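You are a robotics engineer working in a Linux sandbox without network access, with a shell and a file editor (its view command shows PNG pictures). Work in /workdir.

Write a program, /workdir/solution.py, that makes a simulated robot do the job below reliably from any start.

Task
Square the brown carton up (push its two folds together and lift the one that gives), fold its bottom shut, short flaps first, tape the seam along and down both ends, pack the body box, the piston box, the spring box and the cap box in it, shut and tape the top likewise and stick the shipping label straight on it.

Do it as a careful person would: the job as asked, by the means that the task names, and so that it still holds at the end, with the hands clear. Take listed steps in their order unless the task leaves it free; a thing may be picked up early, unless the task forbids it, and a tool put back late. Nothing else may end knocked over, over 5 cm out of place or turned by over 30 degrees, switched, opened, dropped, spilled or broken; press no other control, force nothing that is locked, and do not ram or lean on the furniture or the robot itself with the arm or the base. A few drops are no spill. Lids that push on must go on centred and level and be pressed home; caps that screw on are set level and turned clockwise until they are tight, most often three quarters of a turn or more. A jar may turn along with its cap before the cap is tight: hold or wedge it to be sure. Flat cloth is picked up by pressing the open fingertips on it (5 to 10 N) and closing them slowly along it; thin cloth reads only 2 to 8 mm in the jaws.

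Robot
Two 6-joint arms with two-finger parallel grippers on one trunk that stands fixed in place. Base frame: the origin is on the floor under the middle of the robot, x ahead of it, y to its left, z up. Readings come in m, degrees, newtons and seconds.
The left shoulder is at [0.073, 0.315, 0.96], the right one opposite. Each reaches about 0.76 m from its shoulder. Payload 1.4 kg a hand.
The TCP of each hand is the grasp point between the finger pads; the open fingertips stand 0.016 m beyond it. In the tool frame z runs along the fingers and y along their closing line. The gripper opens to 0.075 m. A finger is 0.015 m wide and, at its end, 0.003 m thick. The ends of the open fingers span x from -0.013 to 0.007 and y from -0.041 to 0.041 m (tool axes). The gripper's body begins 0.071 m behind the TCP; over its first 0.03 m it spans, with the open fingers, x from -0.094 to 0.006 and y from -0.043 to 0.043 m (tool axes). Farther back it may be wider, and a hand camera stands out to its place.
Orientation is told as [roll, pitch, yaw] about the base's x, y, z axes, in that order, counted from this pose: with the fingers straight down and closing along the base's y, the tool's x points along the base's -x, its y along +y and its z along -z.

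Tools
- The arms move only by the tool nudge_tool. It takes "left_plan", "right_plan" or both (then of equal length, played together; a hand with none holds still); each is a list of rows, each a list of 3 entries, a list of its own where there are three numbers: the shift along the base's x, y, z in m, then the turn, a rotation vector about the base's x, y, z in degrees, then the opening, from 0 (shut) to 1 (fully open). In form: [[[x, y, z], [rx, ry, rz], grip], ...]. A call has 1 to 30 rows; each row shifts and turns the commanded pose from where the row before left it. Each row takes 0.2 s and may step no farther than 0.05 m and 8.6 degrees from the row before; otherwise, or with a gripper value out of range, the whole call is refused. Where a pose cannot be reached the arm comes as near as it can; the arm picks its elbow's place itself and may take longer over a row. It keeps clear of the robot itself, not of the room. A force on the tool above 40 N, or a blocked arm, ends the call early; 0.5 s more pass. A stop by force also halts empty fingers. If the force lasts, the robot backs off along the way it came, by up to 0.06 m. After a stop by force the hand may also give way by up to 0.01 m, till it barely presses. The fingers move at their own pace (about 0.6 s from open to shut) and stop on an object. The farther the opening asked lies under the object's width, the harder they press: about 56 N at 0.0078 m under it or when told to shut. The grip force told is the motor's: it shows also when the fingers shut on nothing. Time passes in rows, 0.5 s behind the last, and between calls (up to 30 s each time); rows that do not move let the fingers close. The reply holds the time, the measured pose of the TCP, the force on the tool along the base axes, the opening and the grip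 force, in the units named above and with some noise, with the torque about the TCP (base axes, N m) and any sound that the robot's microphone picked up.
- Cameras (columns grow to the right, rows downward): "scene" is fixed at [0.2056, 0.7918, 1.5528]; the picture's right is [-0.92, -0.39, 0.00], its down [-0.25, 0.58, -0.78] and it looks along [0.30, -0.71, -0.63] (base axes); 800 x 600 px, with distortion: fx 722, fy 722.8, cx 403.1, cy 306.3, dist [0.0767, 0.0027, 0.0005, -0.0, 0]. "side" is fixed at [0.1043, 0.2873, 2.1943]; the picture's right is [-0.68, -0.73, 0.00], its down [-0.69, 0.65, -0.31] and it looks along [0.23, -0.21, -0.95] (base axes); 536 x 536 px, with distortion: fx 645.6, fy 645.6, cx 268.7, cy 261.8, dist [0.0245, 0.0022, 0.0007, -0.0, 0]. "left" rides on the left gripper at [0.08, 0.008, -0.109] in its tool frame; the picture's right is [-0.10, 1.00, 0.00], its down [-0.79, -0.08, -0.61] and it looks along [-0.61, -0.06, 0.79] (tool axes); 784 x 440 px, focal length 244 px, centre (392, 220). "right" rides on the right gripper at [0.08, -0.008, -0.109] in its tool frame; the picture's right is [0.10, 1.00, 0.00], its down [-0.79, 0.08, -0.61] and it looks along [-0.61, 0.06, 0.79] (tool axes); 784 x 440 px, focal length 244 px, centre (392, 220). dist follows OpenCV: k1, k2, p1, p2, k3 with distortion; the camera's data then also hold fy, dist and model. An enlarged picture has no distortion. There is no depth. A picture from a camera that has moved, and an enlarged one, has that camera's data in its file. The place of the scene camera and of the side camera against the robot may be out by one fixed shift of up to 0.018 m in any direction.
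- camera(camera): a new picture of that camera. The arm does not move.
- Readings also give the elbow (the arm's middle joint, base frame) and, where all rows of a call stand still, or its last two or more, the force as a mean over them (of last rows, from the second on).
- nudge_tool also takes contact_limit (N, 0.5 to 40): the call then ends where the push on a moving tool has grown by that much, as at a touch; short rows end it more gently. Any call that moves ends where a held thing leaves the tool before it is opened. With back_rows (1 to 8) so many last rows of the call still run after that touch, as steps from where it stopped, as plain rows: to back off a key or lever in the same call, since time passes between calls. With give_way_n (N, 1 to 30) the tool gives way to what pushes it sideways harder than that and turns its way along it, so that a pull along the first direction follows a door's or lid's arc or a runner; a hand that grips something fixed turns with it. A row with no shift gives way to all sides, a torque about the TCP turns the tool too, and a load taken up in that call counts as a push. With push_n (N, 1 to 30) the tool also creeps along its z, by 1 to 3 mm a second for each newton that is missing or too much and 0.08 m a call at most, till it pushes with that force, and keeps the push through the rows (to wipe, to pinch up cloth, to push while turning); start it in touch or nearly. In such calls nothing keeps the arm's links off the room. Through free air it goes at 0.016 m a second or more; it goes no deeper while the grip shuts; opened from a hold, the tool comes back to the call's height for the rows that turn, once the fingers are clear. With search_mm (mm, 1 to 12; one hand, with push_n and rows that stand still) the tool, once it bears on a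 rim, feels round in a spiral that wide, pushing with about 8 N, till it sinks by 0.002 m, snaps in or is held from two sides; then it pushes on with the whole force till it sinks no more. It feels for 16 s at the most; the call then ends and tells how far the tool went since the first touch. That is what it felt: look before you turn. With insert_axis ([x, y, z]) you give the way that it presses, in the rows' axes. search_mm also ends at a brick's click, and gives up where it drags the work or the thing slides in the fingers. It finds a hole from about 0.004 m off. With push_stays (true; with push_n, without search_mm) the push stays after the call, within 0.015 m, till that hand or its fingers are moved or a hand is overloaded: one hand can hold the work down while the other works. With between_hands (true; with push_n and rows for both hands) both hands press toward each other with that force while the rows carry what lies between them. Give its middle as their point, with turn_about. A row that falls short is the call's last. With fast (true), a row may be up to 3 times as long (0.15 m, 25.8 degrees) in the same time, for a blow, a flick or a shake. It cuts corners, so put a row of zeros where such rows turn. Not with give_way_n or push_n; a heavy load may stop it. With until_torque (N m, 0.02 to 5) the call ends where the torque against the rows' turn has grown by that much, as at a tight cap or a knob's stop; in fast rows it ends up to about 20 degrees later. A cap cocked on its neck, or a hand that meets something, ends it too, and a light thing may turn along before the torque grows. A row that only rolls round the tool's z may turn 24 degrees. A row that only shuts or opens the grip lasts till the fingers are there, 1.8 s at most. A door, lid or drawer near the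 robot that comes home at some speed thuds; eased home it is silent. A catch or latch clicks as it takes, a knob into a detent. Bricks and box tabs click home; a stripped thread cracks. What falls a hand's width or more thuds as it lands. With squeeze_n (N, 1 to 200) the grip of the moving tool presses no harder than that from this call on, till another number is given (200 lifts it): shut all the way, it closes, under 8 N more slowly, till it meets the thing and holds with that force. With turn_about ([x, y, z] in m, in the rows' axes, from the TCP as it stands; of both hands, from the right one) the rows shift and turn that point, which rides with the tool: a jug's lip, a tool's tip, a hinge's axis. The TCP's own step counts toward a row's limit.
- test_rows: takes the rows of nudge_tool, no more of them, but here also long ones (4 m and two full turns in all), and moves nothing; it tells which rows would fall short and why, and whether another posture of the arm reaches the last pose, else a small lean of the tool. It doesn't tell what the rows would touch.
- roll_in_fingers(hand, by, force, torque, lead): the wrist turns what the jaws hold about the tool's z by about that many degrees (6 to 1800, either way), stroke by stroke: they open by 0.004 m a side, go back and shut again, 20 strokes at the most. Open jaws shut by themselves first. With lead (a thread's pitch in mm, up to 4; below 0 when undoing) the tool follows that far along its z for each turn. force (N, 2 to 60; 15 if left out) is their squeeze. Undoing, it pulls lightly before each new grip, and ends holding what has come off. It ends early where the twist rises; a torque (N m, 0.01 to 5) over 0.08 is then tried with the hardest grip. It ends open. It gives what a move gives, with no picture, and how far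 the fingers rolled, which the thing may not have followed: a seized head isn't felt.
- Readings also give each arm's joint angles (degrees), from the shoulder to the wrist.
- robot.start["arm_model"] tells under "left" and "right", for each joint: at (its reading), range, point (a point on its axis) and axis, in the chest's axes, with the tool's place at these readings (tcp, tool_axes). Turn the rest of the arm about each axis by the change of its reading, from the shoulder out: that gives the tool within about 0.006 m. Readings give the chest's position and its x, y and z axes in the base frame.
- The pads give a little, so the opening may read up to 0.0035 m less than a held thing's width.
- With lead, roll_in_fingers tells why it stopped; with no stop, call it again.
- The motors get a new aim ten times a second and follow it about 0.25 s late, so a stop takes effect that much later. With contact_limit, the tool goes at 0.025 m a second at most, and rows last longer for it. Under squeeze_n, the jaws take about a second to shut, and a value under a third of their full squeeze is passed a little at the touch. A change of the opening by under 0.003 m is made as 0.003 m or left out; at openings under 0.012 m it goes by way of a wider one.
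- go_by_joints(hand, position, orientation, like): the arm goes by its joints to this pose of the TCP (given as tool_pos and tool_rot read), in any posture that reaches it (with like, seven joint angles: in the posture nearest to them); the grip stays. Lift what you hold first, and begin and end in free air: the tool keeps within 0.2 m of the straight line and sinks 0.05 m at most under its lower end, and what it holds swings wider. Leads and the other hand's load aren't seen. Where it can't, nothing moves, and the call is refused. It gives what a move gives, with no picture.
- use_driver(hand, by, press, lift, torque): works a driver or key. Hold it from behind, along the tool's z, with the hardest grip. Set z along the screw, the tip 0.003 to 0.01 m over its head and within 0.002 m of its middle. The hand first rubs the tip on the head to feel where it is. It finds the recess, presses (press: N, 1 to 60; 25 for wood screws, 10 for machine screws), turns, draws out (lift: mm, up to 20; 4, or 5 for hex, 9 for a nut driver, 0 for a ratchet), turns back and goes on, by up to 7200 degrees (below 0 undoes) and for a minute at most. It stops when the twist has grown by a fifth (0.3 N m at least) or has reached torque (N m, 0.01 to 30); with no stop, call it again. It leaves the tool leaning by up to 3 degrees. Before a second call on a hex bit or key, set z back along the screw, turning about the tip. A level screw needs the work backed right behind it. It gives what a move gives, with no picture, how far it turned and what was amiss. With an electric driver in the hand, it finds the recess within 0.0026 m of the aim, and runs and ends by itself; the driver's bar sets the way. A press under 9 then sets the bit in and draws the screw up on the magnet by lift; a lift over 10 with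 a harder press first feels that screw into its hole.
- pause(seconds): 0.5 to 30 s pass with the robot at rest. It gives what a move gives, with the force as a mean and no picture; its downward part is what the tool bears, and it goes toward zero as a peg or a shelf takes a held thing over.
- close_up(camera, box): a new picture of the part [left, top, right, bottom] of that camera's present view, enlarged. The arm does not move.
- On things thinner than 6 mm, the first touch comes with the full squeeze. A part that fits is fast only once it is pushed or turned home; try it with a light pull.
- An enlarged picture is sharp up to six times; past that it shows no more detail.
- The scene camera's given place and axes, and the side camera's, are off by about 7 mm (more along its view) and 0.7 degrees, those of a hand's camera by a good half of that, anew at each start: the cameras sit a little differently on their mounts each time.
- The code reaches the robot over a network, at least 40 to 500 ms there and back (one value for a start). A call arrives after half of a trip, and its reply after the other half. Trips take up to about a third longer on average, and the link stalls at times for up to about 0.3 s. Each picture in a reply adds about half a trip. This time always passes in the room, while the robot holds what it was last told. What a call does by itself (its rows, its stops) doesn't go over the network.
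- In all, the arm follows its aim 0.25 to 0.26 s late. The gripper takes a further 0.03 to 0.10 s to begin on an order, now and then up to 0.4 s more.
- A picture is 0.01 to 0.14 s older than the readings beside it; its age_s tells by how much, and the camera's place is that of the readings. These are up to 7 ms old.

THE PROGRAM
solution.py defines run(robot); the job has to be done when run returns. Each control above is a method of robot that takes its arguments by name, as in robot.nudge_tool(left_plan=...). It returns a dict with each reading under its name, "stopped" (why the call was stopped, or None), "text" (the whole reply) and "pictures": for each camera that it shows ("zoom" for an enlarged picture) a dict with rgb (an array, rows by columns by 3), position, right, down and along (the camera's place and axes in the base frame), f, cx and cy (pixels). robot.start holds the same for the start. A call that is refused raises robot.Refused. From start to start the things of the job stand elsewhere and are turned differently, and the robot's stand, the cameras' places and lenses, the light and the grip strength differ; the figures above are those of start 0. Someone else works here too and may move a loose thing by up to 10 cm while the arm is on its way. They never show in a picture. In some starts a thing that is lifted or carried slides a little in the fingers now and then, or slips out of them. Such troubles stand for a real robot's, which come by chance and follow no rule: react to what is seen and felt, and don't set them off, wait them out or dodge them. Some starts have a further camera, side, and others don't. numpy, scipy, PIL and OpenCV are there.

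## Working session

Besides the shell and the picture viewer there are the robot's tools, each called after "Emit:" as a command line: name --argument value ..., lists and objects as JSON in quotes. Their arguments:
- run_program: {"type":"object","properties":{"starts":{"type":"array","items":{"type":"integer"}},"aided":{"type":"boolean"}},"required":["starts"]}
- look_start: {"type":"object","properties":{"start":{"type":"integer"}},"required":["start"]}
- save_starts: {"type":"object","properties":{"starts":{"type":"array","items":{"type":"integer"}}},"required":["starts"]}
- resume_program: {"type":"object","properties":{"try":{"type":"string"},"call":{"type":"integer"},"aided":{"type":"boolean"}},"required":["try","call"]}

Start 0 reads:
clock: 0.0
left_tool_pos: [0.2538, 0.5938, 0.9582]
left_tool_rot: [1.1, -0.4, 0.3]
left_force: [-0.8, 0.0, -0.7]
left_moment: [-0.03, -0.04, -0.01]
left_width: 0.075
left_gripper_force: 0.0
left_joint angles: [-50.8, 22.6, 0.0, 82.3, 74.0, 90.4, -50.5]
left_elbow: [0.1372, 0.394, 1.204]
right_tool_pos: [0.2671, -0.0517, 0.9578]
right_tool_rot: [1.2, -0.1, 0.3]
right_force: [-0.3, 0.1, 0.2]
right_moment: [0.01, -0.01, 0.0]
right_width: 0.075
right_gripper_force: 0.0
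right_joint angles: [44.3, 17.1, 0.0, 89.9, 72.1, 89.2, 44.1]
right_elbow: [0.1299, -0.2321, 1.2121]
chest position: [-0.0, -0.0, 0.9599]
chest axes: [[1.0, 0.0004, 0.0], [-0.0004, 1.0, 0.0], [0.0, 0.0, 1.0]]
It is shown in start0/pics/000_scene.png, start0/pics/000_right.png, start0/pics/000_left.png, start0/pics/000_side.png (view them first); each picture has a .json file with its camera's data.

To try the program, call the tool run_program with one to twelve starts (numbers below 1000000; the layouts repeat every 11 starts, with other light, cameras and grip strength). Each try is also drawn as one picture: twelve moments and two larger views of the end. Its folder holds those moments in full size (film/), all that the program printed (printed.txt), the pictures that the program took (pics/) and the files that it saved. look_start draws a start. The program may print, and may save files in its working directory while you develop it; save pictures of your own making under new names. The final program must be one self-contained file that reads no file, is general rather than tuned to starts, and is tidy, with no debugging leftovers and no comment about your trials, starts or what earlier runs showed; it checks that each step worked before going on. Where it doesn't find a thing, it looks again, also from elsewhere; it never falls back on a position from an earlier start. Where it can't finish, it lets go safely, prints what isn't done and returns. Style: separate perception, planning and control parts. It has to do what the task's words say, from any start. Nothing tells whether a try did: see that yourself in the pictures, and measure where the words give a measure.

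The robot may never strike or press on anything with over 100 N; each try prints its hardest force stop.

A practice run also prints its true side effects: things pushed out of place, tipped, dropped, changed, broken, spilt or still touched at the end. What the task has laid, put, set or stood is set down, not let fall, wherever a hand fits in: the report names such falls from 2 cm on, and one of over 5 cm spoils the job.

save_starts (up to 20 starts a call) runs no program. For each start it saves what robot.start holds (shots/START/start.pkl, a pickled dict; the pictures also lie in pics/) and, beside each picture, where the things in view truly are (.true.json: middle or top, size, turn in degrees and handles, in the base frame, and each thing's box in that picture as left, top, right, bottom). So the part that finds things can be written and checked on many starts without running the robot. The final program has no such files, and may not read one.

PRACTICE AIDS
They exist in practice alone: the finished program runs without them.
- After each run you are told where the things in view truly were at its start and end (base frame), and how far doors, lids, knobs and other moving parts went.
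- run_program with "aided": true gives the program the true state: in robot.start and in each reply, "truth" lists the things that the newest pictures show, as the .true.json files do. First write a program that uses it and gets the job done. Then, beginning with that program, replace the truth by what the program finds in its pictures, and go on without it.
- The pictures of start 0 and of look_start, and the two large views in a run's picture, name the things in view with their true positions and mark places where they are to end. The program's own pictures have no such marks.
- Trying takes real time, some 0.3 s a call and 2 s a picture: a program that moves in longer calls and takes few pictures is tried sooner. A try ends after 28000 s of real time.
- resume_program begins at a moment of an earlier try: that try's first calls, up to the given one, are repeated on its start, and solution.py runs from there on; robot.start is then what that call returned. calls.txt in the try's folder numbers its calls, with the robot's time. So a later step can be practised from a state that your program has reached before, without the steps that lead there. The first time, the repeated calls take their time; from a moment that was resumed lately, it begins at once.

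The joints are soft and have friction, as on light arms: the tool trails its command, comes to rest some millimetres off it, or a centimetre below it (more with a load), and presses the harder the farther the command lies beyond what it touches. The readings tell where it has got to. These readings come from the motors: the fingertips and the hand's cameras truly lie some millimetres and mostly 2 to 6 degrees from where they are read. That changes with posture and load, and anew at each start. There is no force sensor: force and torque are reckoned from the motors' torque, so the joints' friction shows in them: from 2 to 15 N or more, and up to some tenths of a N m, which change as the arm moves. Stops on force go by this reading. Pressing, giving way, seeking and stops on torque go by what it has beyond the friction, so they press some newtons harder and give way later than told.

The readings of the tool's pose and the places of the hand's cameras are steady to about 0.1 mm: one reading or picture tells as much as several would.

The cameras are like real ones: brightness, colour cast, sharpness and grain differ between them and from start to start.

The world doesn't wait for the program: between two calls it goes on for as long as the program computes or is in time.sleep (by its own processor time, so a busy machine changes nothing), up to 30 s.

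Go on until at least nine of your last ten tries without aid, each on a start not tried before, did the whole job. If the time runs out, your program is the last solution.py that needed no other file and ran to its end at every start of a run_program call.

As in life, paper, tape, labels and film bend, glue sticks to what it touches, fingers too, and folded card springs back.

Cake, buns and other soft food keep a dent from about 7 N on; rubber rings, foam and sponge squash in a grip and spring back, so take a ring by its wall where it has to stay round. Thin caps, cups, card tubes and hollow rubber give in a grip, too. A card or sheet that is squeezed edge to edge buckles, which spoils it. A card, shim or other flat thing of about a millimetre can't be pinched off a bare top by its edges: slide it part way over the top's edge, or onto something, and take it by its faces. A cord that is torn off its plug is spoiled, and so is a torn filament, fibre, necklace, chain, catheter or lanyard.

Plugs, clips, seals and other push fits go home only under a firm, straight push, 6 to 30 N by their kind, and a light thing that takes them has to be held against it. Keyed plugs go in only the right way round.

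```bash
cd /workdir && ls -laR . | head -50 && cat start0/pics/*.json && nproc && free -g && python3 -c "import cv2, scipy, numpy; print(cv2.__version__, scipy.__version__, numpy.__version__)"; python3 --version
```

```text
.:
total 16
drwxr-xr-x  4 agent agent 4096 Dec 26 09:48 .
drwxr-xr-x 22 root  root  4096 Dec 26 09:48 ..
drwxr-xr-x  2 agent agent 4096 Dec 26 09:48 pics
drwxr-xr-x  3 agent agent 4096 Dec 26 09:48 start0

./pics:
total 8
drwxr-xr-x 2 agent agent 4096 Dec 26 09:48 .
drwxr-xr-x 4 agent agent 4096 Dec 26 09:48 ..

./start0:
total 12
drwxr-xr-x 3 agent agent 4096 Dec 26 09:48 .
drwxr-xr-x 4 agent agent 4096 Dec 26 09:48 ..
drwxr-xr-x 2 agent agent 4096 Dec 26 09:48 pics

./start0/pics:
total 1876
drwxr-xr-x 2 agent agent   4096 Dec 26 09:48 .
drwxr-xr-x 3 agent agent   4096 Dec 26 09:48 ..
-rw-r--r-- 1 agent agent    199 Jan  1  1970 000_left.json
-rw-r--r-- 1 agent agent 412172 Jan  1  1970 000_left.png
-rw-r--r-- 1 agent agent    195 Jan  1  1970 000_right.json
-rw-r--r-- 1 agent agent 428151 Jan  1  1970 000_right.png
-rw-r--r-- 1 agent agent    272 Jan  1  1970 000_scene.json
-rw-r--r-- 1 agent agent 633414 Jan  1  1970 000_scene.png
-rw-r--r-- 1 agent agent    271 Jan  1  1970 000_side.json
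-rw-r--r-- 1 agent agent 415984 Jan  1  1970 000_side.png
{"position": [0.1733, 0.5984, 1.0673], "right": [0.0927, 0.9955, 0.0191], "down": [0.7832, -0.0847, 0.6159], "along": [0.6148, -0.0422, -0.7876], "f": 244.5, "cx": 392.0, "cy": 220.0, "age_s": 0.042}{"position": [0.1876, -0.0623, 1.0675], "right": [-0.1011, 0.9947, 0.02], "down": [0.7859, 0.0674, 0.6147], "along": [0.61, 0.0779, -0.7886], "f": 244.5, "cx": 392.0, "cy": 220.0, "age_s": 0.048}{"position": [0.2056, 0.7918, 1.5528], "right": [-0.9198, -0.3923, 0.0], "down": [-0.2478, 0.5811, -0.7752], "along": [0.3041, -0.713, -0.6317], "f": 722.0, "cx": 403.1, "cy": 306.3, "fy": 722.8, "dist": [0.0767, 0.0027, 0.0005, -0.0, 0], "model": "radial", "age_s": 0.04}{"position": [0.1043, 0.2873, 2.1943], "right": [-0.6824, -0.731, 0.0], "down": [-0.694, 0.6479, -0.314], "along": [0.2295, -0.2142, -0.9494], "f": 645.6, "cx": 268.7, "cy": 261.8, "fy": 645.6, "dist": [0.0245, 0.0022, 0.0007, -0.0, 0], "model": "radial", "age_s": 0.052}2
               total        used        free      shared  buff/cache   available
Mem:               3           0           3           0           0           3
Swap:              0           0           0
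4.12.0 1.16.1 2.3.5
Python 3.13.15
```

View /workdir/start0/pics/000_scene.png

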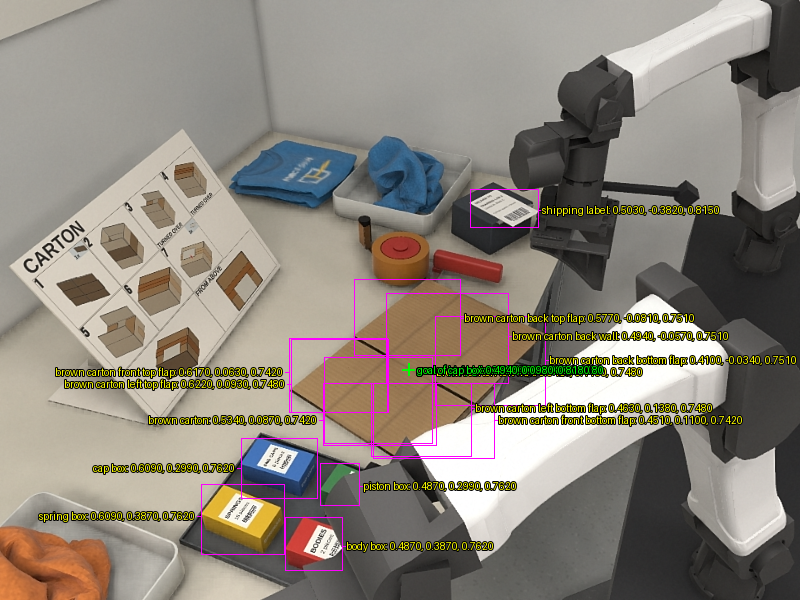

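View /workdir/start0/pics/000_side.png

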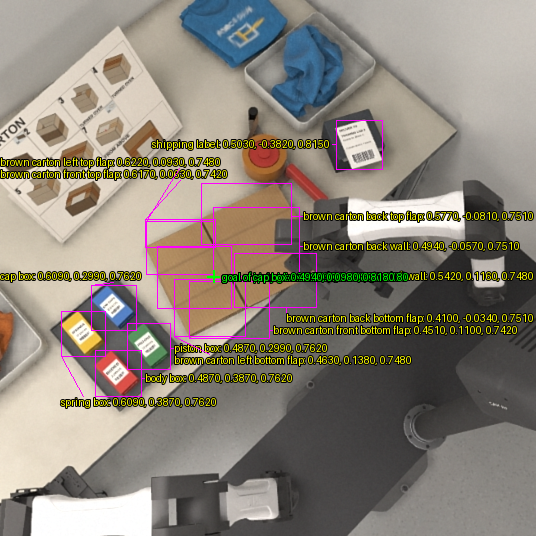

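View /workdir/start0/pics/000_left.png

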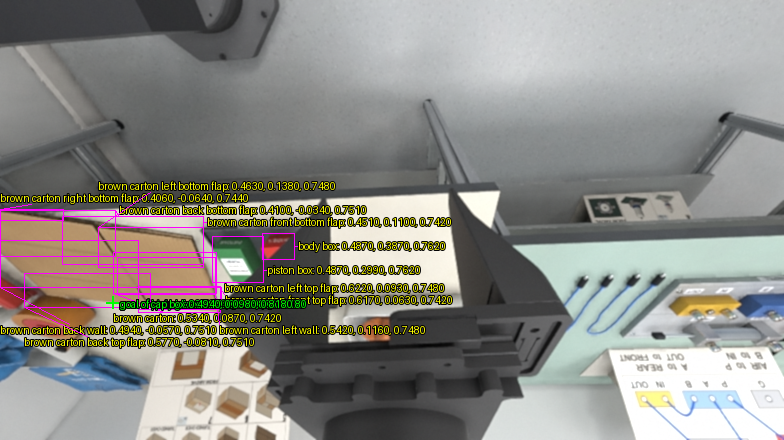

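View /workdir/start0/pics/000_right.png

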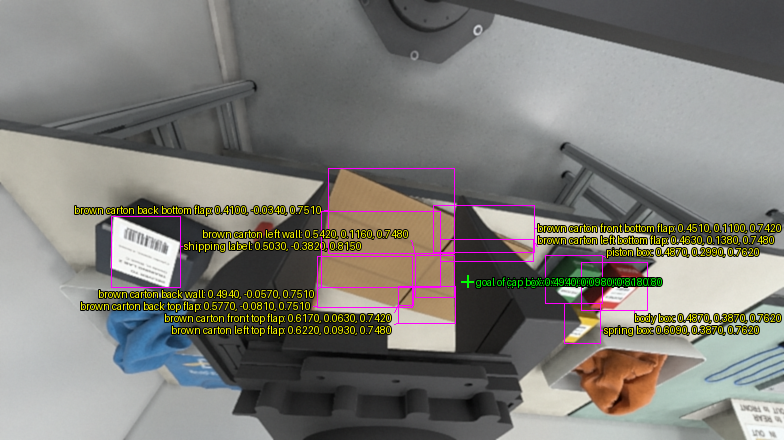

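Emit:
save_starts --starts '[0,1,2,3,4,5,6,7,8,9,10,11,12,13,14,15,16,17,18,19]'

```text
shots/0: start.pkl, pics/000_scene.true.json, pics/000_right.true.json, pics/000_left.true.json, pics/000_side.true.json
shots/1: start.pkl, pics/000_scene.true.json, pics/000_right.true.json, pics/000_left.true.json, pics/000_side.true.json
shots/2: start.pkl, pics/000_scene.true.json, pics/000_right.true.json, pics/000_left.true.json, pics/000_side.true.json
shots/3: start.pkl, pics/000_scene.true.json, pics/000_right.true.json, pics/000_left.true.json, pics/000_side.true.json
shots/4: start.pkl, pics/000_scene.true.json, pics/000_right.true.json, pics/000_left.true.json, pics/000_side.true.json
shots/5: start.pkl, pics/000_scene.true.json, pics/000_right.true.json, pics/000_left.true.json, pics/000_side.true.json
shots/6: start.pkl, pics/000_scene.true.json, pics/000_right.true.json, pics/000_left.true.json, pics/000_side.true.json
shots/7: start.pkl, pics/000_scene.true.json, pics/000_right.true.json, pics/000_left.true.json, pics/000_side.true.json
shots/8: start.pkl, pics/000_scene.true.json, pics/000_right.true.json, pics/000_left.true.json, pics/000_side.true.json
shots/9: start.pkl, pics/000_scene.true.json, pics/000_right.true.json, pics/000_left.true.json, pics/000_side.true.json
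shots/10: start.pkl, pics/000_scene.true.json, pics/000_right.true.json, pics/000_left.true.json, pics/000_side.true.json
shots/11: start.pkl, pics/000_scene.true.json, pics/000_right.true.json, pics/000_left.true.json, pics/000_side.true.json
shots/12: start.pkl, pics/000_scene.true.json, pics/000_right.true.json, pics/000_left.true.json, pics/000_side.true.json
shots/13: start.pkl, pics/000_scene.true.json, pics/000_right.true.json, pics/000_left.true.json, pics/000_side.true.json
shots/14: start.pkl, pics/000_scene.true.json, pics/000_right.true.json, pics/000_left.true.json, pics/000_side.true.json
shots/15: start.pkl, pics/000_scene.true.json, pics/000_right.true.json, pics/000_left.true.json, pics/000_side.true.json
shots/16: start.pkl, pics/000_scene.true.json, pics/000_right.true.json, pics/000_left.true.json, pics/000_side.true.json
shots/17: start.pkl, pics/000_scene.true.json, pics/000_right.true.json, pics/000_left.true.json, pics/000_side.true.json
shots/18: start.pkl, pics/000_scene.true.json, pics/000_right.true.json, pics/000_left.true.json, pics/000_side.true.json
shots/19: start.pkl, pics/000_scene.true.json, pics/000_right.true.json, pics/000_left.true.json, pics/000_side.true.json
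```

```bash
cd /workdir && ls -R shots/0; python3 -c "
import pickle,json
s=pickle.load(open('shots/0/start.pkl','rb'))
for k,v in s.items():
    if k=='pictures':
        for c,p in v.items(): print(c,{a:(b if a!='rgb' else b.shape) for a,b in p.items()})
    else: print(k,v)
"; cat shots/0/pics/000_side.true.json
```

```text
shots/0:
pics
start.pkl

shots/0/pics:
000_left.json
000_left.png
000_left.true.json
000_right.json
000_right.png
000_right.true.json
000_scene.json
000_scene.png
000_scene.true.json
000_side.json
000_side.png
000_side.true.json
stopped None
text clock: 0.0
left_tool_pos: [0.2538, 0.5938, 0.9582]
left_tool_rot: [1.1, -0.4, 0.3]
left_force: [-0.8, 0.0, -0.7]
left_moment: [-0.03, -0.04, -0.01]
left_width: 0.075
left_gripper_force: 0.0
left_joint angles: [-50.8, 22.6, 0.0, 82.3, 74.0, 90.4, -50.5]
left_elbow: [0.1372, 0.394, 1.204]
right_tool_pos: [0.2671, -0.0517, 0.9578]
right_tool_rot: [1.2, -0.1, 0.3]
right_force: [-0.3, 0.1, 0.2]
right_moment: [0.01, -0.01, 0.0]
right_width: 0.075
right_gripper_force: 0.0
right_joint angles: [44.3, 17.1, 0.0, 89.9, 72.1, 89.2, 44.1]
right_elbow: [0.1299, -0.2321, 1.2121]
chest position: [-0.0, -0.0, 0.9599]
chest axes: [[1.0, 0.0004, 0.0], [-0.0004, 1.0, 0.0], [0.0, 0.0, 1.0]]
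clock 0.0
left_tool_pos [0.2538, 0.5938, 0.9582]
left_tool_rot [1.1, -0.4, 0.3]
left_force [-0.8, 0.0, -0.7]
left_moment [-0.03, -0.04, -0.01]
left_width 0.075
left_gripper_force 0.0
left_joint angles [-50.8, 22.6, 0.0, 82.3, 74.0, 90.4, -50.5]
left_elbow [0.1372, 0.394, 1.204]
right_tool_pos [0.2671, -0.0517, 0.9578]
right_tool_rot [1.2, -0.1, 0.3]
right_force [-0.3, 0.1, 0.2]
right_moment [0.01, -0.01, 0.0]
right_width 0.075
right_gripper_force 0.0
right_joint angles [44.3, 17.1, 0.0, 89.9, 72.1, 89.2, 44.1]
right_elbow [0.1299, -0.2321, 1.2121]
chest position [-0.0, -0.0, 0.9599]
chest axes [[1.0, 0.0004, 0.0], [-0.0004, 1.0, 0.0], [0.0, 0.0, 1.0]]
scene {'position': array([0.2056, 0.7918, 1.5528]), 'right': array([-0.9198, -0.3923,  0.    ]), 'down': array([-0.2478,  0.5811, -0.7752]), 'along': array([ 0.3041, -0.713 , -0.6317]), 'f': 722.0, 'cx': 403.1, 'cy': 306.3, 'fy': 722.8, 'dist': array([ 0.0767,  0.0027,  0.0005, -0.    ,  0.    ]), 'model': 'radial', 'age_s': 0.04, 'rgb': (600, 800, 3)}
right {'position': array([ 0.1876, -0.0623,  1.0675]), 'right': array([-0.1011,  0.9947,  0.02  ]), 'down': array([0.7859, 0.0674, 0.6147]), 'along': array([ 0.61  ,  0.0779, -0.7886]), 'f': 244.5, 'cx': 392.0, 'cy': 220.0, 'age_s': 0.048, 'rgb': (440, 784, 3)}
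left {'position': array([0.1733, 0.5984, 1.0673]), 'right': array([0.0927, 0.9955, 0.0191]), 'down': array([ 0.7832, -0.0847,  0.6159]), 'along': array([ 0.6148, -0.0422, -0.7876]), 'f': 244.5, 'cx': 392.0, 'cy': 220.0, 'age_s': 0.042, 'rgb': (440, 784, 3)}
side {'position': array([0.1043, 0.2873, 2.1943]), 'right': array([-0.6824, -0.731 ,  0.    ]), 'down': array([-0.694 ,  0.6479, -0.314 ]), 'along': array([ 0.2295, -0.2142, -0.9494]), 'f': 645.6, 'cx': 268.7, 'cy': 261.8, 'fy': 645.6, 'dist': array([ 0.0245,  0.0022,  0.0007, -0.    ,  0.    ]), 'model': 'radial', 'age_s': 0.052, 'rgb': (536, 536, 3)}
arm_model {'left': {'at': [-50.83, 22.61, 0.0, 82.3, 74.01, 90.41, -50.53], 'range': [[-148.0, 173.0], [-88.0, 118.0], [0.0, 0.0], [2.0, 175.0], [-88.0, 88.0], [2.0, 178.0], [-118.0, 118.0]], 'point': [[0.06, 0.3, -0.0409], [0.0727, 0.3155, 0.0], [0.0727, 0.3155, 0.0], [0.1368, 0.3942, 0.2437], [0.2961, 0.5897, 0.2386], [0.3219, 0.6214, 0.1654], [0.2972, 0.5914, 0.1294]], 'axis': [[0.0, 0.0, -1.0], [-0.7752, 0.6317, 0.0], [0.0, 0.0, 0.0], [-0.7752, 0.6317, 0.0], [-0.7752, 0.6317, 0.0], [0.6316, 0.7751, 0.0188], [-0.0064, -0.019, 0.9998]], 'slides': [False, False, False, False, False, False, False], 'tcp': [0.254, 0.5937, -0.0019], 'tool_axes': [[-1.0, -0.0052, -0.0065], [-0.0053, 0.9998, 0.019], [0.0064, 0.019, -0.9998]]}, 'right': {'at': [44.3, 17.09, 0.0, 89.9, 72.13, 89.19, 44.06], 'range': [[-148.0, 173.0], [-88.0, 118.0], [0.0, 0.0], [2.0, 175.0], [-88.0, 88.0], [2.0, 178.0], [-118.0, 118.0]], 'point': [[0.06, -0.3, -0.0409], [0.0743, -0.286, 0.0], [0.0743, -0.286, 0.0], [0.1298, -0.2318, 0.2523], [0.3101, -0.056, 0.2381], [0.3392, -0.0276, 0.1648], [0.3109, -0.0544, 0.1289]], 'axis': [[0.0, 0.0, 1.0], [-0.6984, 0.7157, 0.0], [0.0, 0.0, 0.0], [-0.6984, 0.7157, 0.0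], [-0.6984, 0.7157, 0.0], [-0.7156, -0.6983, -0.0155], [0.0012, 0.021, -0.9998]], 'slides': [False, False, False, False, False, False, False], 'tcp': [0.2671, -0.0519, -0.0022], 'tool_axes': [[-1.0, -0.0043, -0.0012], [-0.0043, 0.9998, 0.021], [0.0012, 0.021, -0.9998]]}}
{"time_s": 0.0, "things": [{"name": "brown carton", "centre": [0.534, 0.087, 0.742], "size": [0.21, 0.096, 0.004], "yaw": -106.0, "tilt": 0, "foot_top_z": [0.74, 0.743]}, {"name": "body box", "centre": [0.487, 0.387, 0.762], "size": [0.048, 0.088, 0.034], "yaw": -88.0, "tilt": 0, "foot_top_z": [0.745, 0.779], "box": [95, 350, 141, 396]}, {"name": "brown carton inside", "top": [0.494, 0.098, 0.818], "size": [0.198, 0.138], "yaw": -106.0}, {"name": "piston box", "centre": [0.487, 0.299, 0.762], "size": [0.048, 0.088, 0.034], "yaw": -93.0, "tilt": 0, "foot_top_z": [0.745, 0.779], "box": [127, 323, 170, 369]}, {"name": "spring box", "centre": [0.609, 0.387, 0.762], "size": [0.048, 0.088, 0.034], "yaw": -91.0, "tilt": 0, "foot_top_z": [0.745, 0.779], "box": [61, 311, 105, 356]}, {"name": "cap box", "centre": [0.609, 0.299, 0.762], "size": [0.048, 0.088, 0.034], "yaw": -87.0, "tilt": 0, "foot_top_z": [0.745, 0.779], "box": [91, 285, 136, 330]}, {"name": "shipping label", "centre": [0.503, -0.382, 0.815], "size": [0.076, 0.114, 0.0], "yaw": -115.0, "tilt": 0, "foot_top_z": [0.814, 0.816], "box": [336, 120, 382, 169]}, {"name": "brown carton back bottom flap", "centre": [0.41, -0.034, 0.751], "handles": [[0.373, -0.059, 0.751]], "moves": "turns", "axis": [-0.27, -0.96, 0.0], "pivot": [0.447, -0.044, 0.751], "now": 0.0, "shut_open": [90.0, 0.0], "box": [234, 253, 316, 307]}, {"name": "brown carton right bottom flap", "centre": [0.406, -0.064, 0.744], "handles": [[0.384, -0.033, 0.744]], "moves": "turns", "axis":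 [0.27, 0.96, -0.03], "pivot": [0.443, -0.074, 0.744], "now": -0.0, "shut_open": [90.0, 0.0]}, {"name": "brown carton back wall", "centre": [0.494, -0.057, 0.751], "moves": "turns", "axis": [-0.96, 0.27, 0.0], "pivot": [0.465, -0.158, 0.749], "now": 178.0, "shut_open": [90.0, 0.0], "box": [213, 207, 299, 281]}, {"name": "brown carton front bottom flap", "centre": [0.451, 0.11, 0.742], "handles": [[0.432, 0.151, 0.742]], "moves": "turns", "axis": [0.27, 0.96, 0.0], "pivot": [0.488, 0.1, 0.742], "now": 0.0, "shut_open": [90.0, 0.0], "box": [189, 281, 269, 338]}, {"name": "brown carton left bottom flap", "centre": [0.463, 0.138, 0.748], "handles": [[0.428, 0.123, 0.749]], "moves": "turns", "axis": [-0.27, -0.96, 0.03], "pivot": [0.5, 0.128, 0.748], "now": 0.0, "shut_open": [90.0, 0.0], "box": [174, 279, 245, 336]}, {"name": "brown carton back top flap", "centre": [0.577, -0.081, 0.751], "handles": [[0.605, -0.089, 0.751]], "moves": "turns", "axis": [0.27, 0.96, 0.0], "pivot": [0.54, -0.07, 0.751], "now": 0.0, "shut_open": [90.0, 0.0], "box": [201, 183, 291, 244]}, {"name": "brown carton left wall", "centre": [0.542, 0.116, 0.748], "moves": "turns", "axis": [-0.96, 0.27, 0.0], "pivot": [0.522, 0.044, 0.749], "now": 2.0, "shut_open": [90.0, 0.0], "box": [157, 246, 231, 308]}, {"name": "brown carton front top flap", "centre": [0.617, 0.063, 0.742], "handles": [[0.646, 0.055, 0.742]], "moves": "turns", "axis": [-0.27, -0.96, 0.0], "pivot": [0.581, 0.074, 0.742], "now": 0.0, "shut_open": [90.0, 0.0], "box": [145, 219, 215, 247]}, {"name": "brown carton left top flap", "centre": [0.622, 0.093, 0.748], "handles": [[0.65, 0.085, 0.748]], "moves": "turns", "axis": [0.27, 0.96, -0.03], "pivot": [0.585, 0.104, 0.748], "now": 0.0, "shut_open": [90.0, 0.0], "box": [146, 221, 213, 274]}]}
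```

```bash
cd /workdir && mkdir -p tools tmp && python3 -c "
import pickle,json
from PIL import Image
import numpy as np
ims=[]
for i in range(12):
    s=pickle.load(open(f'shots/{i}/start.pkl','rb'))
    ims.append(Image.fromarray(s['pictures']['scene']['rgb']).resize((533,400)))
W=Image.new('RGB',(533*3,1600))
for i,im in enumerate(ims): W.paste(im,((i%3)*533,(i//3)*400))
W.save('tmp/all.png')
for i in range(20):
    s=pickle.load(open(f'shots/{i}/start.pkl','rb'))
    T={}
    import glob
    for f in glob.glob(f'shots/{i}/pics/*.true.json'):
        for t in json.load(open(f))['things']: T[t['name']]=t
    print(i,list(s['pictures']), s['chest position'], s['pictures']['scene']['position'], s['pictures']['scene']['rgb'].shape,s['pictures']['scene']['f'])
    if i<12:
      for n in T:
        if 'flap' in n or 'wall' in n: continue
        t=T[n]; print('    ',n,t.get('centre',t.get('top')),t.get('size'),t.get('yaw'))
"
```

```text
0 ['scene', 'right', 'left', 'side'] [-0.0, -0.0, 0.9599] [0.2056 0.7918 1.5528] (600, 800, 3) 722.0
     brown carton [0.534, 0.087, 0.742] [0.21, 0.096, 0.004] -106.0
     body box [0.487, 0.387, 0.762] [0.048, 0.088, 0.034] -88.0
     brown carton inside [0.494, 0.098, 0.818] [0.198, 0.138] -106.0
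     piston box [0.487, 0.299, 0.762] [0.048, 0.088, 0.034] -93.0
     spring box [0.609, 0.387, 0.762] [0.048, 0.088, 0.034] -91.0
     cap box [0.609, 0.299, 0.762] [0.048, 0.088, 0.034] -87.0
     shipping label [0.503, -0.382, 0.815] [0.076, 0.114, 0.0] -115.0
1 ['scene', 'right', 'left', 'side'] [-0.0001, -0.0, 0.9599] [0.6667 0.6412 1.4247] (600, 800, 3) 594.4
     brown carton [0.421, 0.008, 0.742] [0.21, 0.096, 0.004] -69.0
     body box [0.393, 0.292, 0.762] [0.048, 0.088, 0.034] -88.0
     brown carton inside [0.382, -0.007, 0.818] [0.198, 0.138] -69.0
     piston box [0.393, 0.204, 0.762] [0.048, 0.088, 0.034] -93.0
     spring box [0.515, 0.292, 0.762] [0.048, 0.088, 0.034] -91.0
     cap box [0.515, 0.204, 0.762] [0.048, 0.088, 0.034] -87.0
     shipping label [0.381, -0.491, 0.815] [0.076, 0.114, 0.0] -101.0
     grey goods tray [0.454, 0.248, 0.745] [0.19, 0.25, 0.011] -90.0
2 ['scene', 'right', 'left', 'side'] [-0.0001, -0.0001, 0.96] [-0.3847  1.2484  1.7444] (600, 800, 3) 803.8
     brown carton [0.398, 0.115, 0.742] [0.21, 0.096, 0.004] -84.0
     body box [0.329, 0.384, 0.762] [0.048, 0.088, 0.034] -89.0
     brown carton inside [0.356, 0.111, 0.818] [0.198, 0.138] -84.0
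     piston box [0.328, 0.296, 0.762] [0.048, 0.088, 0.034] -94.0
     spring box [0.451, 0.382, 0.762] [0.048, 0.088, 0.034] -92.0
     cap box [0.45, 0.294, 0.762] [0.048, 0.088, 0.034] -88.0
     shipping label [0.331, -0.387, 0.815] [0.076, 0.114, 0.0] -80.0
     grey goods tray [0.39, 0.339, 0.745] [0.19, 0.25, 0.011] -91.0
     red tape gun [0.423, -0.217, 0.769] [0.307, 0.125, 0.058] 1.0
3 ['scene', 'right', 'left', 'side'] [0.0001, -0.0002, 0.96] [-0.1093 -0.4008  1.565 ] (600, 800, 3) 803.8
     brown carton [0.42, 0.167, 0.742] [0.21, 0.096, 0.004] -78.0
     body box [0.387, 0.437, 0.762] [0.048, 0.088, 0.034] -88.0
     brown carton inside [0.379, 0.158, 0.818] [0.198, 0.138] -78.0
     piston box [0.387, 0.349, 0.762] [0.048, 0.088, 0.034] -93.0
     spring box [0.509, 0.437, 0.762] [0.048, 0.088, 0.034] -91.0
     cap box [0.509, 0.349, 0.762] [0.048, 0.088, 0.034] -87.0
     shipping label [0.422, -0.337, 0.815] [0.076, 0.114, 0.0] -97.0
     label feeder [0.448, -0.34, 0.777] [0.12, 0.118, 0.075] -97.0
     grey goods tray [0.448, 0.393, 0.745] [0.19, 0.25, 0.011] -90.0
     red tape gun [0.461, -0.164, 0.769] [0.307, 0.125, 0.058] -3.0
     blue t-shirt [0.652, -0.419, 0.78] None None
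4 ['scene', 'right', 'left', 'side'] [-0.0002, -0.0, 0.9601] [-0.2505  1.2318  1.7143] (600, 800, 3) 803.8
     brown carton [0.458, 0.032, 0.742] [0.21, 0.096, 0.004] 19.0
     body box [0.388, 0.326, 0.762] [0.048, 0.088, 0.034] -83.0
     brown carton inside [0.471, -0.008, 0.819] [0.198, 0.138] 19.0
     piston box [0.396, 0.239, 0.762] [0.048, 0.088, 0.034] -88.0
     spring box [0.51, 0.336, 0.762] [0.048, 0.088, 0.034] -86.0
     cap box [0.517, 0.249, 0.762] [0.048, 0.088, 0.034] -82.0
     shipping label [0.424, -0.428, 0.815] [0.076, 0.114, 0.0] -103.0
     grey goods tray [0.453, 0.288, 0.745] [0.19, 0.25, 0.011] -85.0
5 ['scene', 'right', 'left', 'side'] [-0.0001, -0.0001, 0.96] [0.3639 1.1421 1.7744] (600, 800, 3) 803.8
     brown carton [0.545, 0.173, 0.742] [0.21, 0.096, 0.004] -88.0
     body box [0.437, 0.437, 0.762] [0.048, 0.088, 0.034] -88.0
     brown carton inside [0.503, 0.172, 0.818] [0.198, 0.138] -88.0
     piston box [0.437, 0.349, 0.762] [0.048, 0.088, 0.034] -93.0
     spring box [0.559, 0.437, 0.762] [0.048, 0.088, 0.034] -91.0
     cap box [0.559, 0.349, 0.762] [0.048, 0.088, 0.034] -87.0
     shipping label [0.433, -0.351, 0.815] [0.076, 0.114, 0.0] -106.0
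     red tape gun [0.538, -0.175, 0.769] [0.307, 0.125, 0.058] -2.0
     grey goods tray [0.498, 0.393, 0.745] [0.19, 0.25, 0.011] -90.0
6 ['scene', 'right', 'left', 'side'] [0.0001, 0.0, 0.9599] [0.8767 0.5492 1.5259] (600, 800, 3) 597.3
     brown carton [0.403, 0.165, 0.742] [0.21, 0.096, 0.004] -90.0
     body box [0.337, 0.437, 0.762] [0.048, 0.088, 0.034] -88.0
     brown carton inside [0.361, 0.165, 0.818] [0.198, 0.138] -90.0
     piston box [0.337, 0.349, 0.762] [0.048, 0.088, 0.034] -93.0
     spring box [0.459, 0.437, 0.762] [0.048, 0.088, 0.034] -91.0
     cap box [0.459, 0.349, 0.762] [0.048, 0.088, 0.034] -87.0
     shipping label [0.377, -0.33, 0.815] [0.076, 0.114, 0.0] -90.0
     grey goods tray [0.398, 0.393, 0.745] [0.19, 0.25, 0.011] -90.0
7 ['scene', 'right', 'left', 'side'] [0.0, -0.0001, 0.96] [0.8378 0.4897 1.5965] (600, 800, 3) 596.4
     brown carton [0.422, 0.057, 0.742] [0.21, 0.096, 0.004] -72.0
     body box [0.387, 0.341, 0.762] [0.048, 0.088, 0.034] -89.0
     brown carton inside [0.382, 0.043, 0.818] [0.198, 0.138] -72.0
     piston box [0.385, 0.253, 0.762] [0.048, 0.088, 0.034] -94.0
     spring box [0.509, 0.339, 0.762] [0.048, 0.088, 0.034] -92.0
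     cap box [0.507, 0.251, 0.762] [0.048, 0.088, 0.034] -88.0
     shipping label [0.429, -0.471, 0.815] [0.076, 0.114, 0.0] -83.0
     grey goods tray [0.447, 0.296, 0.745] [0.19, 0.25, 0.011] -91.0
8 ['scene', 'right', 'left', 'side'] [-0.0, 0.0, 0.9599] [0.4226 0.9347 1.4274] (600, 800, 3) 701.9
     brown carton [0.455, 0.102, 0.742] [0.21, 0.096, 0.004] -72.0
     body box [0.437, 0.387, 0.762] [0.048, 0.088, 0.034] -88.0
     brown carton inside [0.415, 0.089, 0.818] [0.198, 0.138] -72.0
     piston box [0.437, 0.299, 0.762] [0.048, 0.088, 0.034] -93.0
     spring box [0.559, 0.387, 0.762] [0.048, 0.088, 0.034] -91.0
     cap box [0.559, 0.299, 0.762] [0.048, 0.088, 0.034] -87.0
     shipping label [0.434, -0.424, 0.815] [0.076, 0.114, 0.0] -98.0
     red tape gun [0.522, -0.212, 0.769] [0.307, 0.125, 0.058] 10.0
9 ['scene', 'right', 'left', 'side'] [0.0, 0.0001, 0.96] [0.9343 0.7797 1.4111] (600, 800, 3) 803.8
     brown carton [0.478, 0.003, 0.742] [0.21, 0.096, 0.004] -99.0
     body box [0.437, 0.287, 0.762] [0.048, 0.088, 0.034] -88.0
     brown carton inside [0.436, 0.01, 0.818] [0.198, 0.138] -99.0
     piston box [0.437, 0.199, 0.762] [0.048, 0.088, 0.034] -93.0
     spring box [0.559, 0.287, 0.762] [0.048, 0.088, 0.034] -91.0
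     cap box [0.559, 0.199, 0.762] [0.048, 0.088, 0.034] -87.0
     shipping label [0.425, -0.48, 0.815] [0.076, 0.114, 0.0] -107.0
10 ['scene', 'right', 'left', 'side'] [-0.0001, -0.0002, 0.96] [0.7355 0.9219 1.3944] (600, 800, 3) 621.0
     brown carton [0.505, 0.207, 0.742] [0.21, 0.096, 0.004] -66.0
     body box [0.44, 0.49, 0.762] [0.048, 0.088, 0.034] -88.0
     brown carton inside [0.466, 0.19, 0.818] [0.198, 0.138] -66.0
     piston box [0.439, 0.402, 0.762] [0.048, 0.088, 0.034] -93.0
     spring box [0.562, 0.489, 0.762] [0.048, 0.088, 0.034] -91.0
     cap box [0.561, 0.401, 0.762] [0.048, 0.088, 0.034] -87.0
     shipping label [0.437, -0.316, 0.815] [0.076, 0.114, 0.0] -106.0
     red tape gun [0.576, -0.1, 0.769] [0.307, 0.125, 0.058] 0.0
11 ['scene', 'right', 'left', 'side'] [0.0, -0.0002, 0.96] [0.8774 0.7008 1.414 ] (600, 800, 3) 629.4
     brown carton [0.534, 0.087, 0.742] [0.21, 0.096, 0.004] -106.0
     body box [0.487, 0.387, 0.762] [0.048, 0.088, 0.034] -88.0
     brown carton inside [0.494, 0.098, 0.818] [0.198, 0.138] -106.0
     piston box [0.487, 0.299, 0.762] [0.048, 0.088, 0.034] -93.0
     spring box [0.609, 0.387, 0.762] [0.048, 0.088, 0.034] -91.0
     cap box [0.609, 0.299, 0.762] [0.048, 0.088, 0.034] -87.0
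     shipping label [0.502, -0.382, 0.815] [0.076, 0.114, 0.0] -115.0
     grey goods tray [0.548, 0.343, 0.745] [0.19, 0.25, 0.011] -90.0
12 ['scene', 'right', 'left', 'side'] [0.0001, 0.0002, 0.9599] [0.5661 0.7485 1.6052] (600, 800, 3) 658.2
13 ['scene', 'right', 'left', 'side'] [0.0001, -0.0001, 0.96] [-0.3397  1.2593  1.768 ] (600, 800, 3) 803.8
14 ['scene', 'right', 'left', 'side'] [0.0001, 0.0, 0.9601] [0.821  0.5429 1.6875] (600, 800, 3) 551.6
15 ['scene', 'right', 'left', 'side'] [0.0, 0.0001, 0.96] [0.9595 0.3911 1.5251] (600, 800, 3) 612.0
16 ['scene', 'right', 'left', 'side'] [-0.0001, -0.0001, 0.9599] [0.2775 0.722  1.6784] (600, 800, 3) 588.6
17 ['scene', 'right', 'left', 'side'] [0.0, -0.0, 0.96] [ 0.2176 -0.4604  1.676 ] (600, 800, 3) 587.5
18 ['scene', 'right', 'left', 'side'] [-0.0001, -0.0, 0.9602] [0.6002 0.6339 1.5565] (600, 800, 3) 563.6
19 ['scene', 'right', 'left', 'side'] [0.0, 0.0002, 0.96] [0.4613 0.773  1.4734] (600, 800, 3) 573.8
```

View /workdir/tmp/all.png

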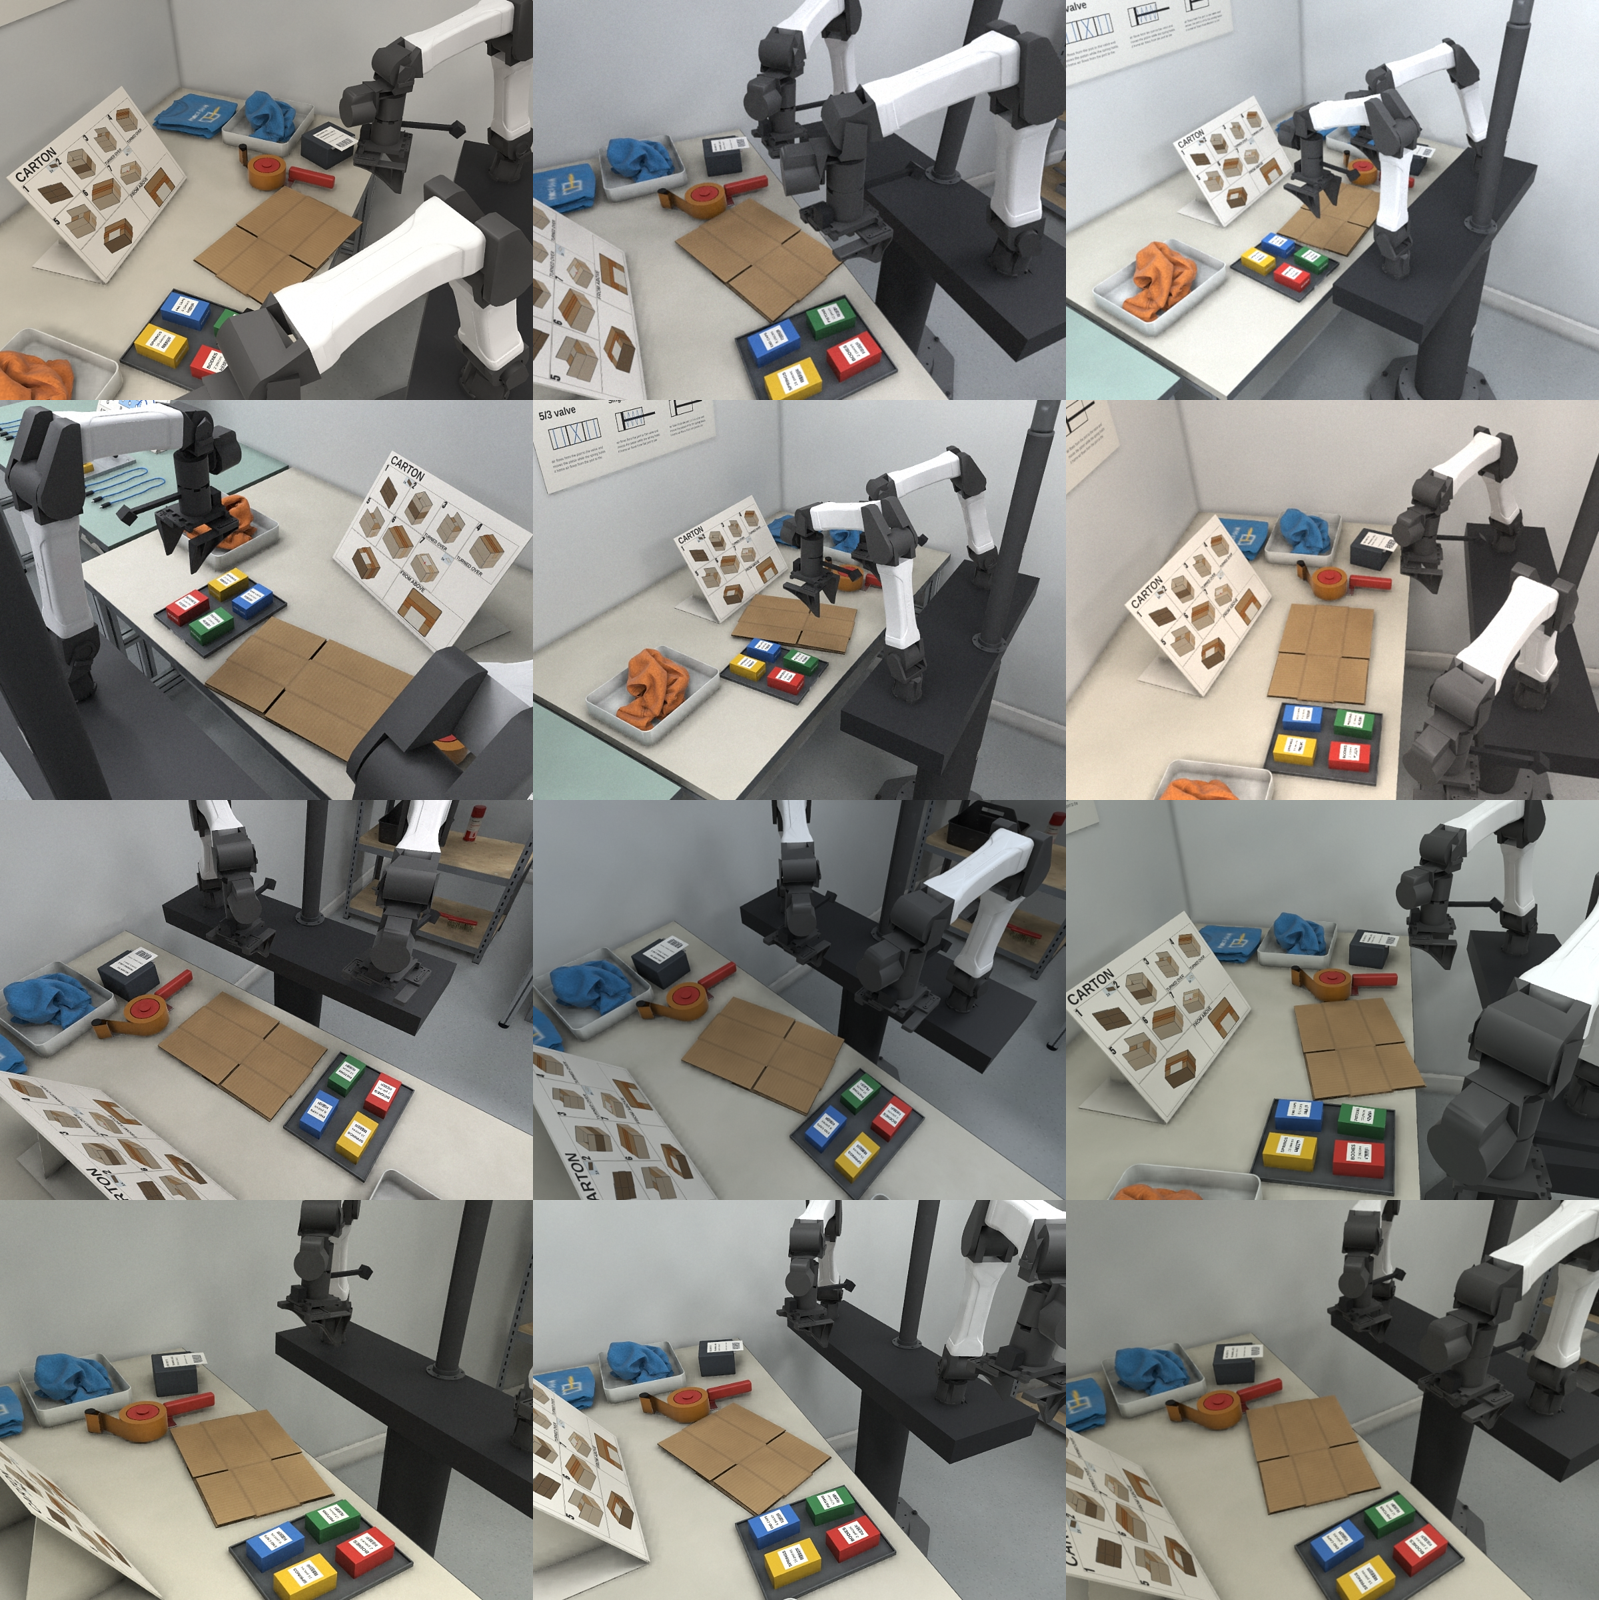

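```bash
cd /workdir && cat > solution.py <<'EOF'
from PIL import Image
def run(robot):
    def z(name, cam, box):
        r = robot.close_up(camera=cam, box=box)
        Image.fromarray(r['pictures']['zoom']['rgb']).save(name + '.png')
        print(name, {k: (v if k != 'rgb' else v.shape) for k, v in r['pictures']['zoom'].items()})
    z('board', 'scene', [0, 120, 300, 430])
    z('board_a', 'scene', [20, 200, 160, 340])
    z('board_b', 'scene', [110, 140, 250, 280])
    z('board_c', 'scene', [130, 220, 290, 390])
    z('gun', 'scene', [340, 190, 520, 310])
    z('feeder', 'scene', [440, 165, 560, 265])
    z('gun_top', 'side', [225, 95, 345, 215])
    z('feeder_top', 'side', [310, 95, 400, 185])
    z('carton_top', 'side', [130, 170, 330, 350])
    r = robot.nudge_tool(left_plan=[[[0,0,0.02],[0,0,0],1]])
    print(r['text'])
    print({k:v for k,v in r.items() if k not in ('text','pictures')}, list(r['pictures']))
    print([m for m in dir(robot) if not m.startswith('_')])
EOF
```

```text
(no output)
```

Emit:
run_program --starts '[0]' --aided true

```text
start 0: the program ran to its end; ended at 7 s after 10 calls; force stops 0; side effects: none; picture: runs/002_start0/film.png
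truly, at the start (base frame, m): brown carton middle [0.534, 0.087, 0.742], turned -106.0 degrees; body box middle [0.487, 0.387, 0.762], turned -88.0 degrees; brown carton inside top [0.494, 0.098, 0.818], turned -106.0 degrees; piston box middle [0.487, 0.299, 0.762], turned -93.0 degrees; spring box middle [0.609, 0.387, 0.762], turned -91.0 degrees; cap box middle [0.609, 0.299, 0.762], turned -87.0 degrees; shipping label middle [0.503, -0.382, 0.815], turned -115.0 degrees; brown carton back bottom flap middle [0.41, -0.034, 0.751], turned to 0.0 degrees (shut 90.0, open 0.0); brown carton right bottom flap middle [0.406, -0.064, 0.744], turned to -0.0 degrees (shut 90.0, open 0.0); brown carton back wall middle [0.494, -0.057, 0.751], turned to 178.0 degrees (shut 90.0, open 0.0); brown carton front bottom flap middle [0.451, 0.11, 0.742], turned to 0.0 degrees (shut 90.0, open 0.0); brown carton left bottom flap middle [0.463, 0.138, 0.748], turned to 0.0 degrees (shut 90.0, open 0.0); brown carton back top flap middle [0.577, -0.081, 0.751], turned to 0.0 degrees (shut 90.0, open 0.0); brown carton left wall middle [0.542, 0.116, 0.748], turned to 2.0 degrees (shut 90.0, open 0.0); brown carton front top flap middle [0.617, 0.063, 0.742], turned to 0.0 degrees (shut 90.0, open 0.0); brown carton left top flap middle [0.622, 0.093, 0.748], turned to 0.0 degrees (shut 90.0, open 0.0)
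truly, at the end (base frame, m): brown carton middle [0.534, 0.087, 0.742], turned -106.0 degrees; body box middle [0.487, 0.387, 0.762], turned -88.0 degrees; brown carton inside top [0.494, 0.098, 0.818], turned -106.0 degrees; piston box middle [0.487, 0.299, 0.762], turned -93.0 degrees; spring box middle [0.609, 0.387, 0.762], turned -91.0 degrees; cap box middle [0.609, 0.299, 0.762], turned -87.0 degrees; shipping label middle [0.503, -0.382, 0.815], turned -115.0 degrees; brown carton back bottom flap middle [0.41, -0.034, 0.751], turned to 0.0 degrees (shut 90.0, open 0.0); brown carton right bottom flap middle [0.406, -0.064, 0.744], turned to -0.0 degrees (shut 90.0, open 0.0); brown carton back wall middle [0.494, -0.057, 0.751], turned to 178.0 degrees (shut 90.0, open 0.0); brown carton front bottom flap middle [0.451, 0.11, 0.742], turned to 0.0 degrees (shut 90.0, open 0.0); brown carton left bottom flap middle [0.463, 0.138, 0.748], turned to 0.0 degrees (shut 90.0, open 0.0); brown carton back top flap middle [0.577, -0.081, 0.751], turned to 0.0 degrees (shut 90.0, open 0.0); brown carton left wall middle [0.542, 0.116, 0.748], turned to 2.0 degrees (shut 90.0, open 0.0); brown carton front top flap middle [0.617, 0.063, 0.742], turned to 0.0 degrees (shut 90.0, open 0.0); brown carton left top flap middle [0.622, 0.093, 0.748], turned to 0.0 degrees (shut 90.0, open 0.0)
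truly, parts that move: brown carton back bottom flap turns from 90 (shut) to 0 (open) degrees: 0 at the start, 0 to 0 on the way, 0 at the end; brown carton right bottom flap turns from 90 (shut) to 0 (open) degrees: -0 at the start, -0 to -0 on the way, -0 at the end; brown carton back wall turns from 90 (shut) to 0 (open) degrees: 178 at the start, 178 to 178 on the way, 178 at the end; brown carton front bottom flap turns from 90 (shut) to 0 (open) degrees: 0 at the start, 0 to 0 on the way, 0 at the end; brown carton left bottom flap turns from 90 (shut) to 0 (open) degrees: 0 at the start, 0 to 0 on the way, 0 at the end; brown carton back top flap turns from 90 (shut) to 0 (open) degrees: 0 at the start, 0 to 0 on the way, 0 at the end; brown carton left wall turns from 90 (shut) to 0 (open) degrees: 2 at the start, 2 to 2 on the way, 2 at the end; brown carton front top flap turns from 90 (shut) to 0 (open) degrees: 0 at the start, 0 to 0 on the way, 0 at the end
048, 0.088, 0.034], 'yaw': -93.0, 'tilt': 0, 'foot_top_z': [0.745, 0.779]}, {'name': 'spring box', 'centre': [0.609, 0.387, 0.762], 'size': [0.048, 0.088, 0.034], 'yaw': -91.0, 'tilt': 0, 'foot_top_z': [0.745, 0.779]}, {'name': 'cap box', 'centre': [0.609, 0.299, 0.762], 'size': [0.048, 0.088, 0.034], 'yaw': -87.0, 'tilt': 0, 'foot_top_z': [0.745, 0.779]}, {'name': 'shipping label', 'centre': [0.503, -0.382, 0.815], 'size': [0.076, 0.114, 0.0], 'yaw': -115.0, 'tilt': 0, 'foot_top_z': [0.814, 0.816]}, {'name': 'brown carton back bottom flap', 'centre': [0.41, -0.034, 0.751], 'handles': [[0.373, -0.059, 0.751]], 'moves': 'turns', 'axis': [-0.27, -0.96, 0.0], 'pivot': [0.447, -0.044, 0.751], 'now': 0.0, 'shut_open': [90.0, 0.0]}, {'name': 'brown carton right bottom flap', 'centre': [0.406, -0.064, 0.744], 'handles':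 [[0.384, -0.033, 0.744]], 'moves': 'turns', 'axis': [0.27, 0.96, -0.03], 'pivot': [0.443, -0.074, 0.744], 'now': -0.0, 'shut_open': [90.0, 0.0]}, {'name': 'brown carton back wall', 'centre': [0.494, -0.057, 0.751], 'moves': 'turns', 'axis': [-0.96, 0.27, 0.0], 'pivot': [0.465, -0.158, 0.749], 'now': 178.0, 'shut_open': [90.0, 0.0]}, {'name': 'brown carton front bottom flap', 'centre': [0.451, 0.11, 0.742], 'handles': [[0.432, 0.151, 0.742]], 'moves': 'turns', 'axis': [0.27, 0.96, 0.0], 'pivot': [0.488, 0.1, 0.742], 'now': 0.0, 'shut_open': [90.0, 0.0]}, {'name': 'brown carton left bottom flap', 'centre': [0.463, 0.138, 0.748], 'handles': [[0.428, 0.123, 0.749]], 'moves': 'turns', 'axis': [-0.27, -0.96, 0.03], 'pivot': [0.5, 0.128, 0.748], 'now': 0.0, 'shut_open': [90.0, 0.0]}, {'name': 'brown carton back top flap', 'centre': [0.577, -0.081, 0.751], 'handles': [[0.605, -0.089, 0.751]], 'moves': 'turns', 'axis': [0.27, 0.96, 0.0], 'pivot': [0.54, -0.07, 0.751], 'now': 0.0, 'shut_open': [90.0, 0.0]}, {'name': 'brown carton left wall', 'centre': [0.542, 0.116, 0.748], 'moves': 'turns', 'axis': [-0.96, 0.27, 0.0], 'pivot': [0.522, 0.044, 0.749], 'now': 2.0, 'shut_open': [90.0, 0.0]}, {'name': 'brown carton front top flap', 'centre': [0.617, 0.063, 0.742], 'handles': [[0.646, 0.055, 0.742]], 'moves': 'turns', 'axis': [-0.27, -0.96, 0.0], 'pivot': [0.581, 0.074, 0.742], 'now': 0.0, 'shut_open': [90.0, 0.0]}, {'name': 'brown carton left top flap', 'centre': [0.622, 0.093, 0.748], 'handles': [[0.65, 0.085, 0.748]], 'moves': 'turns', 'axis': [0.27, 0.96, -0.03], 'pivot': [0.585, 0.104, 0.748], 'now': 0.0, 'shut_open': [90.0, 0.0]}]} []
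['Refused', 'start']
```

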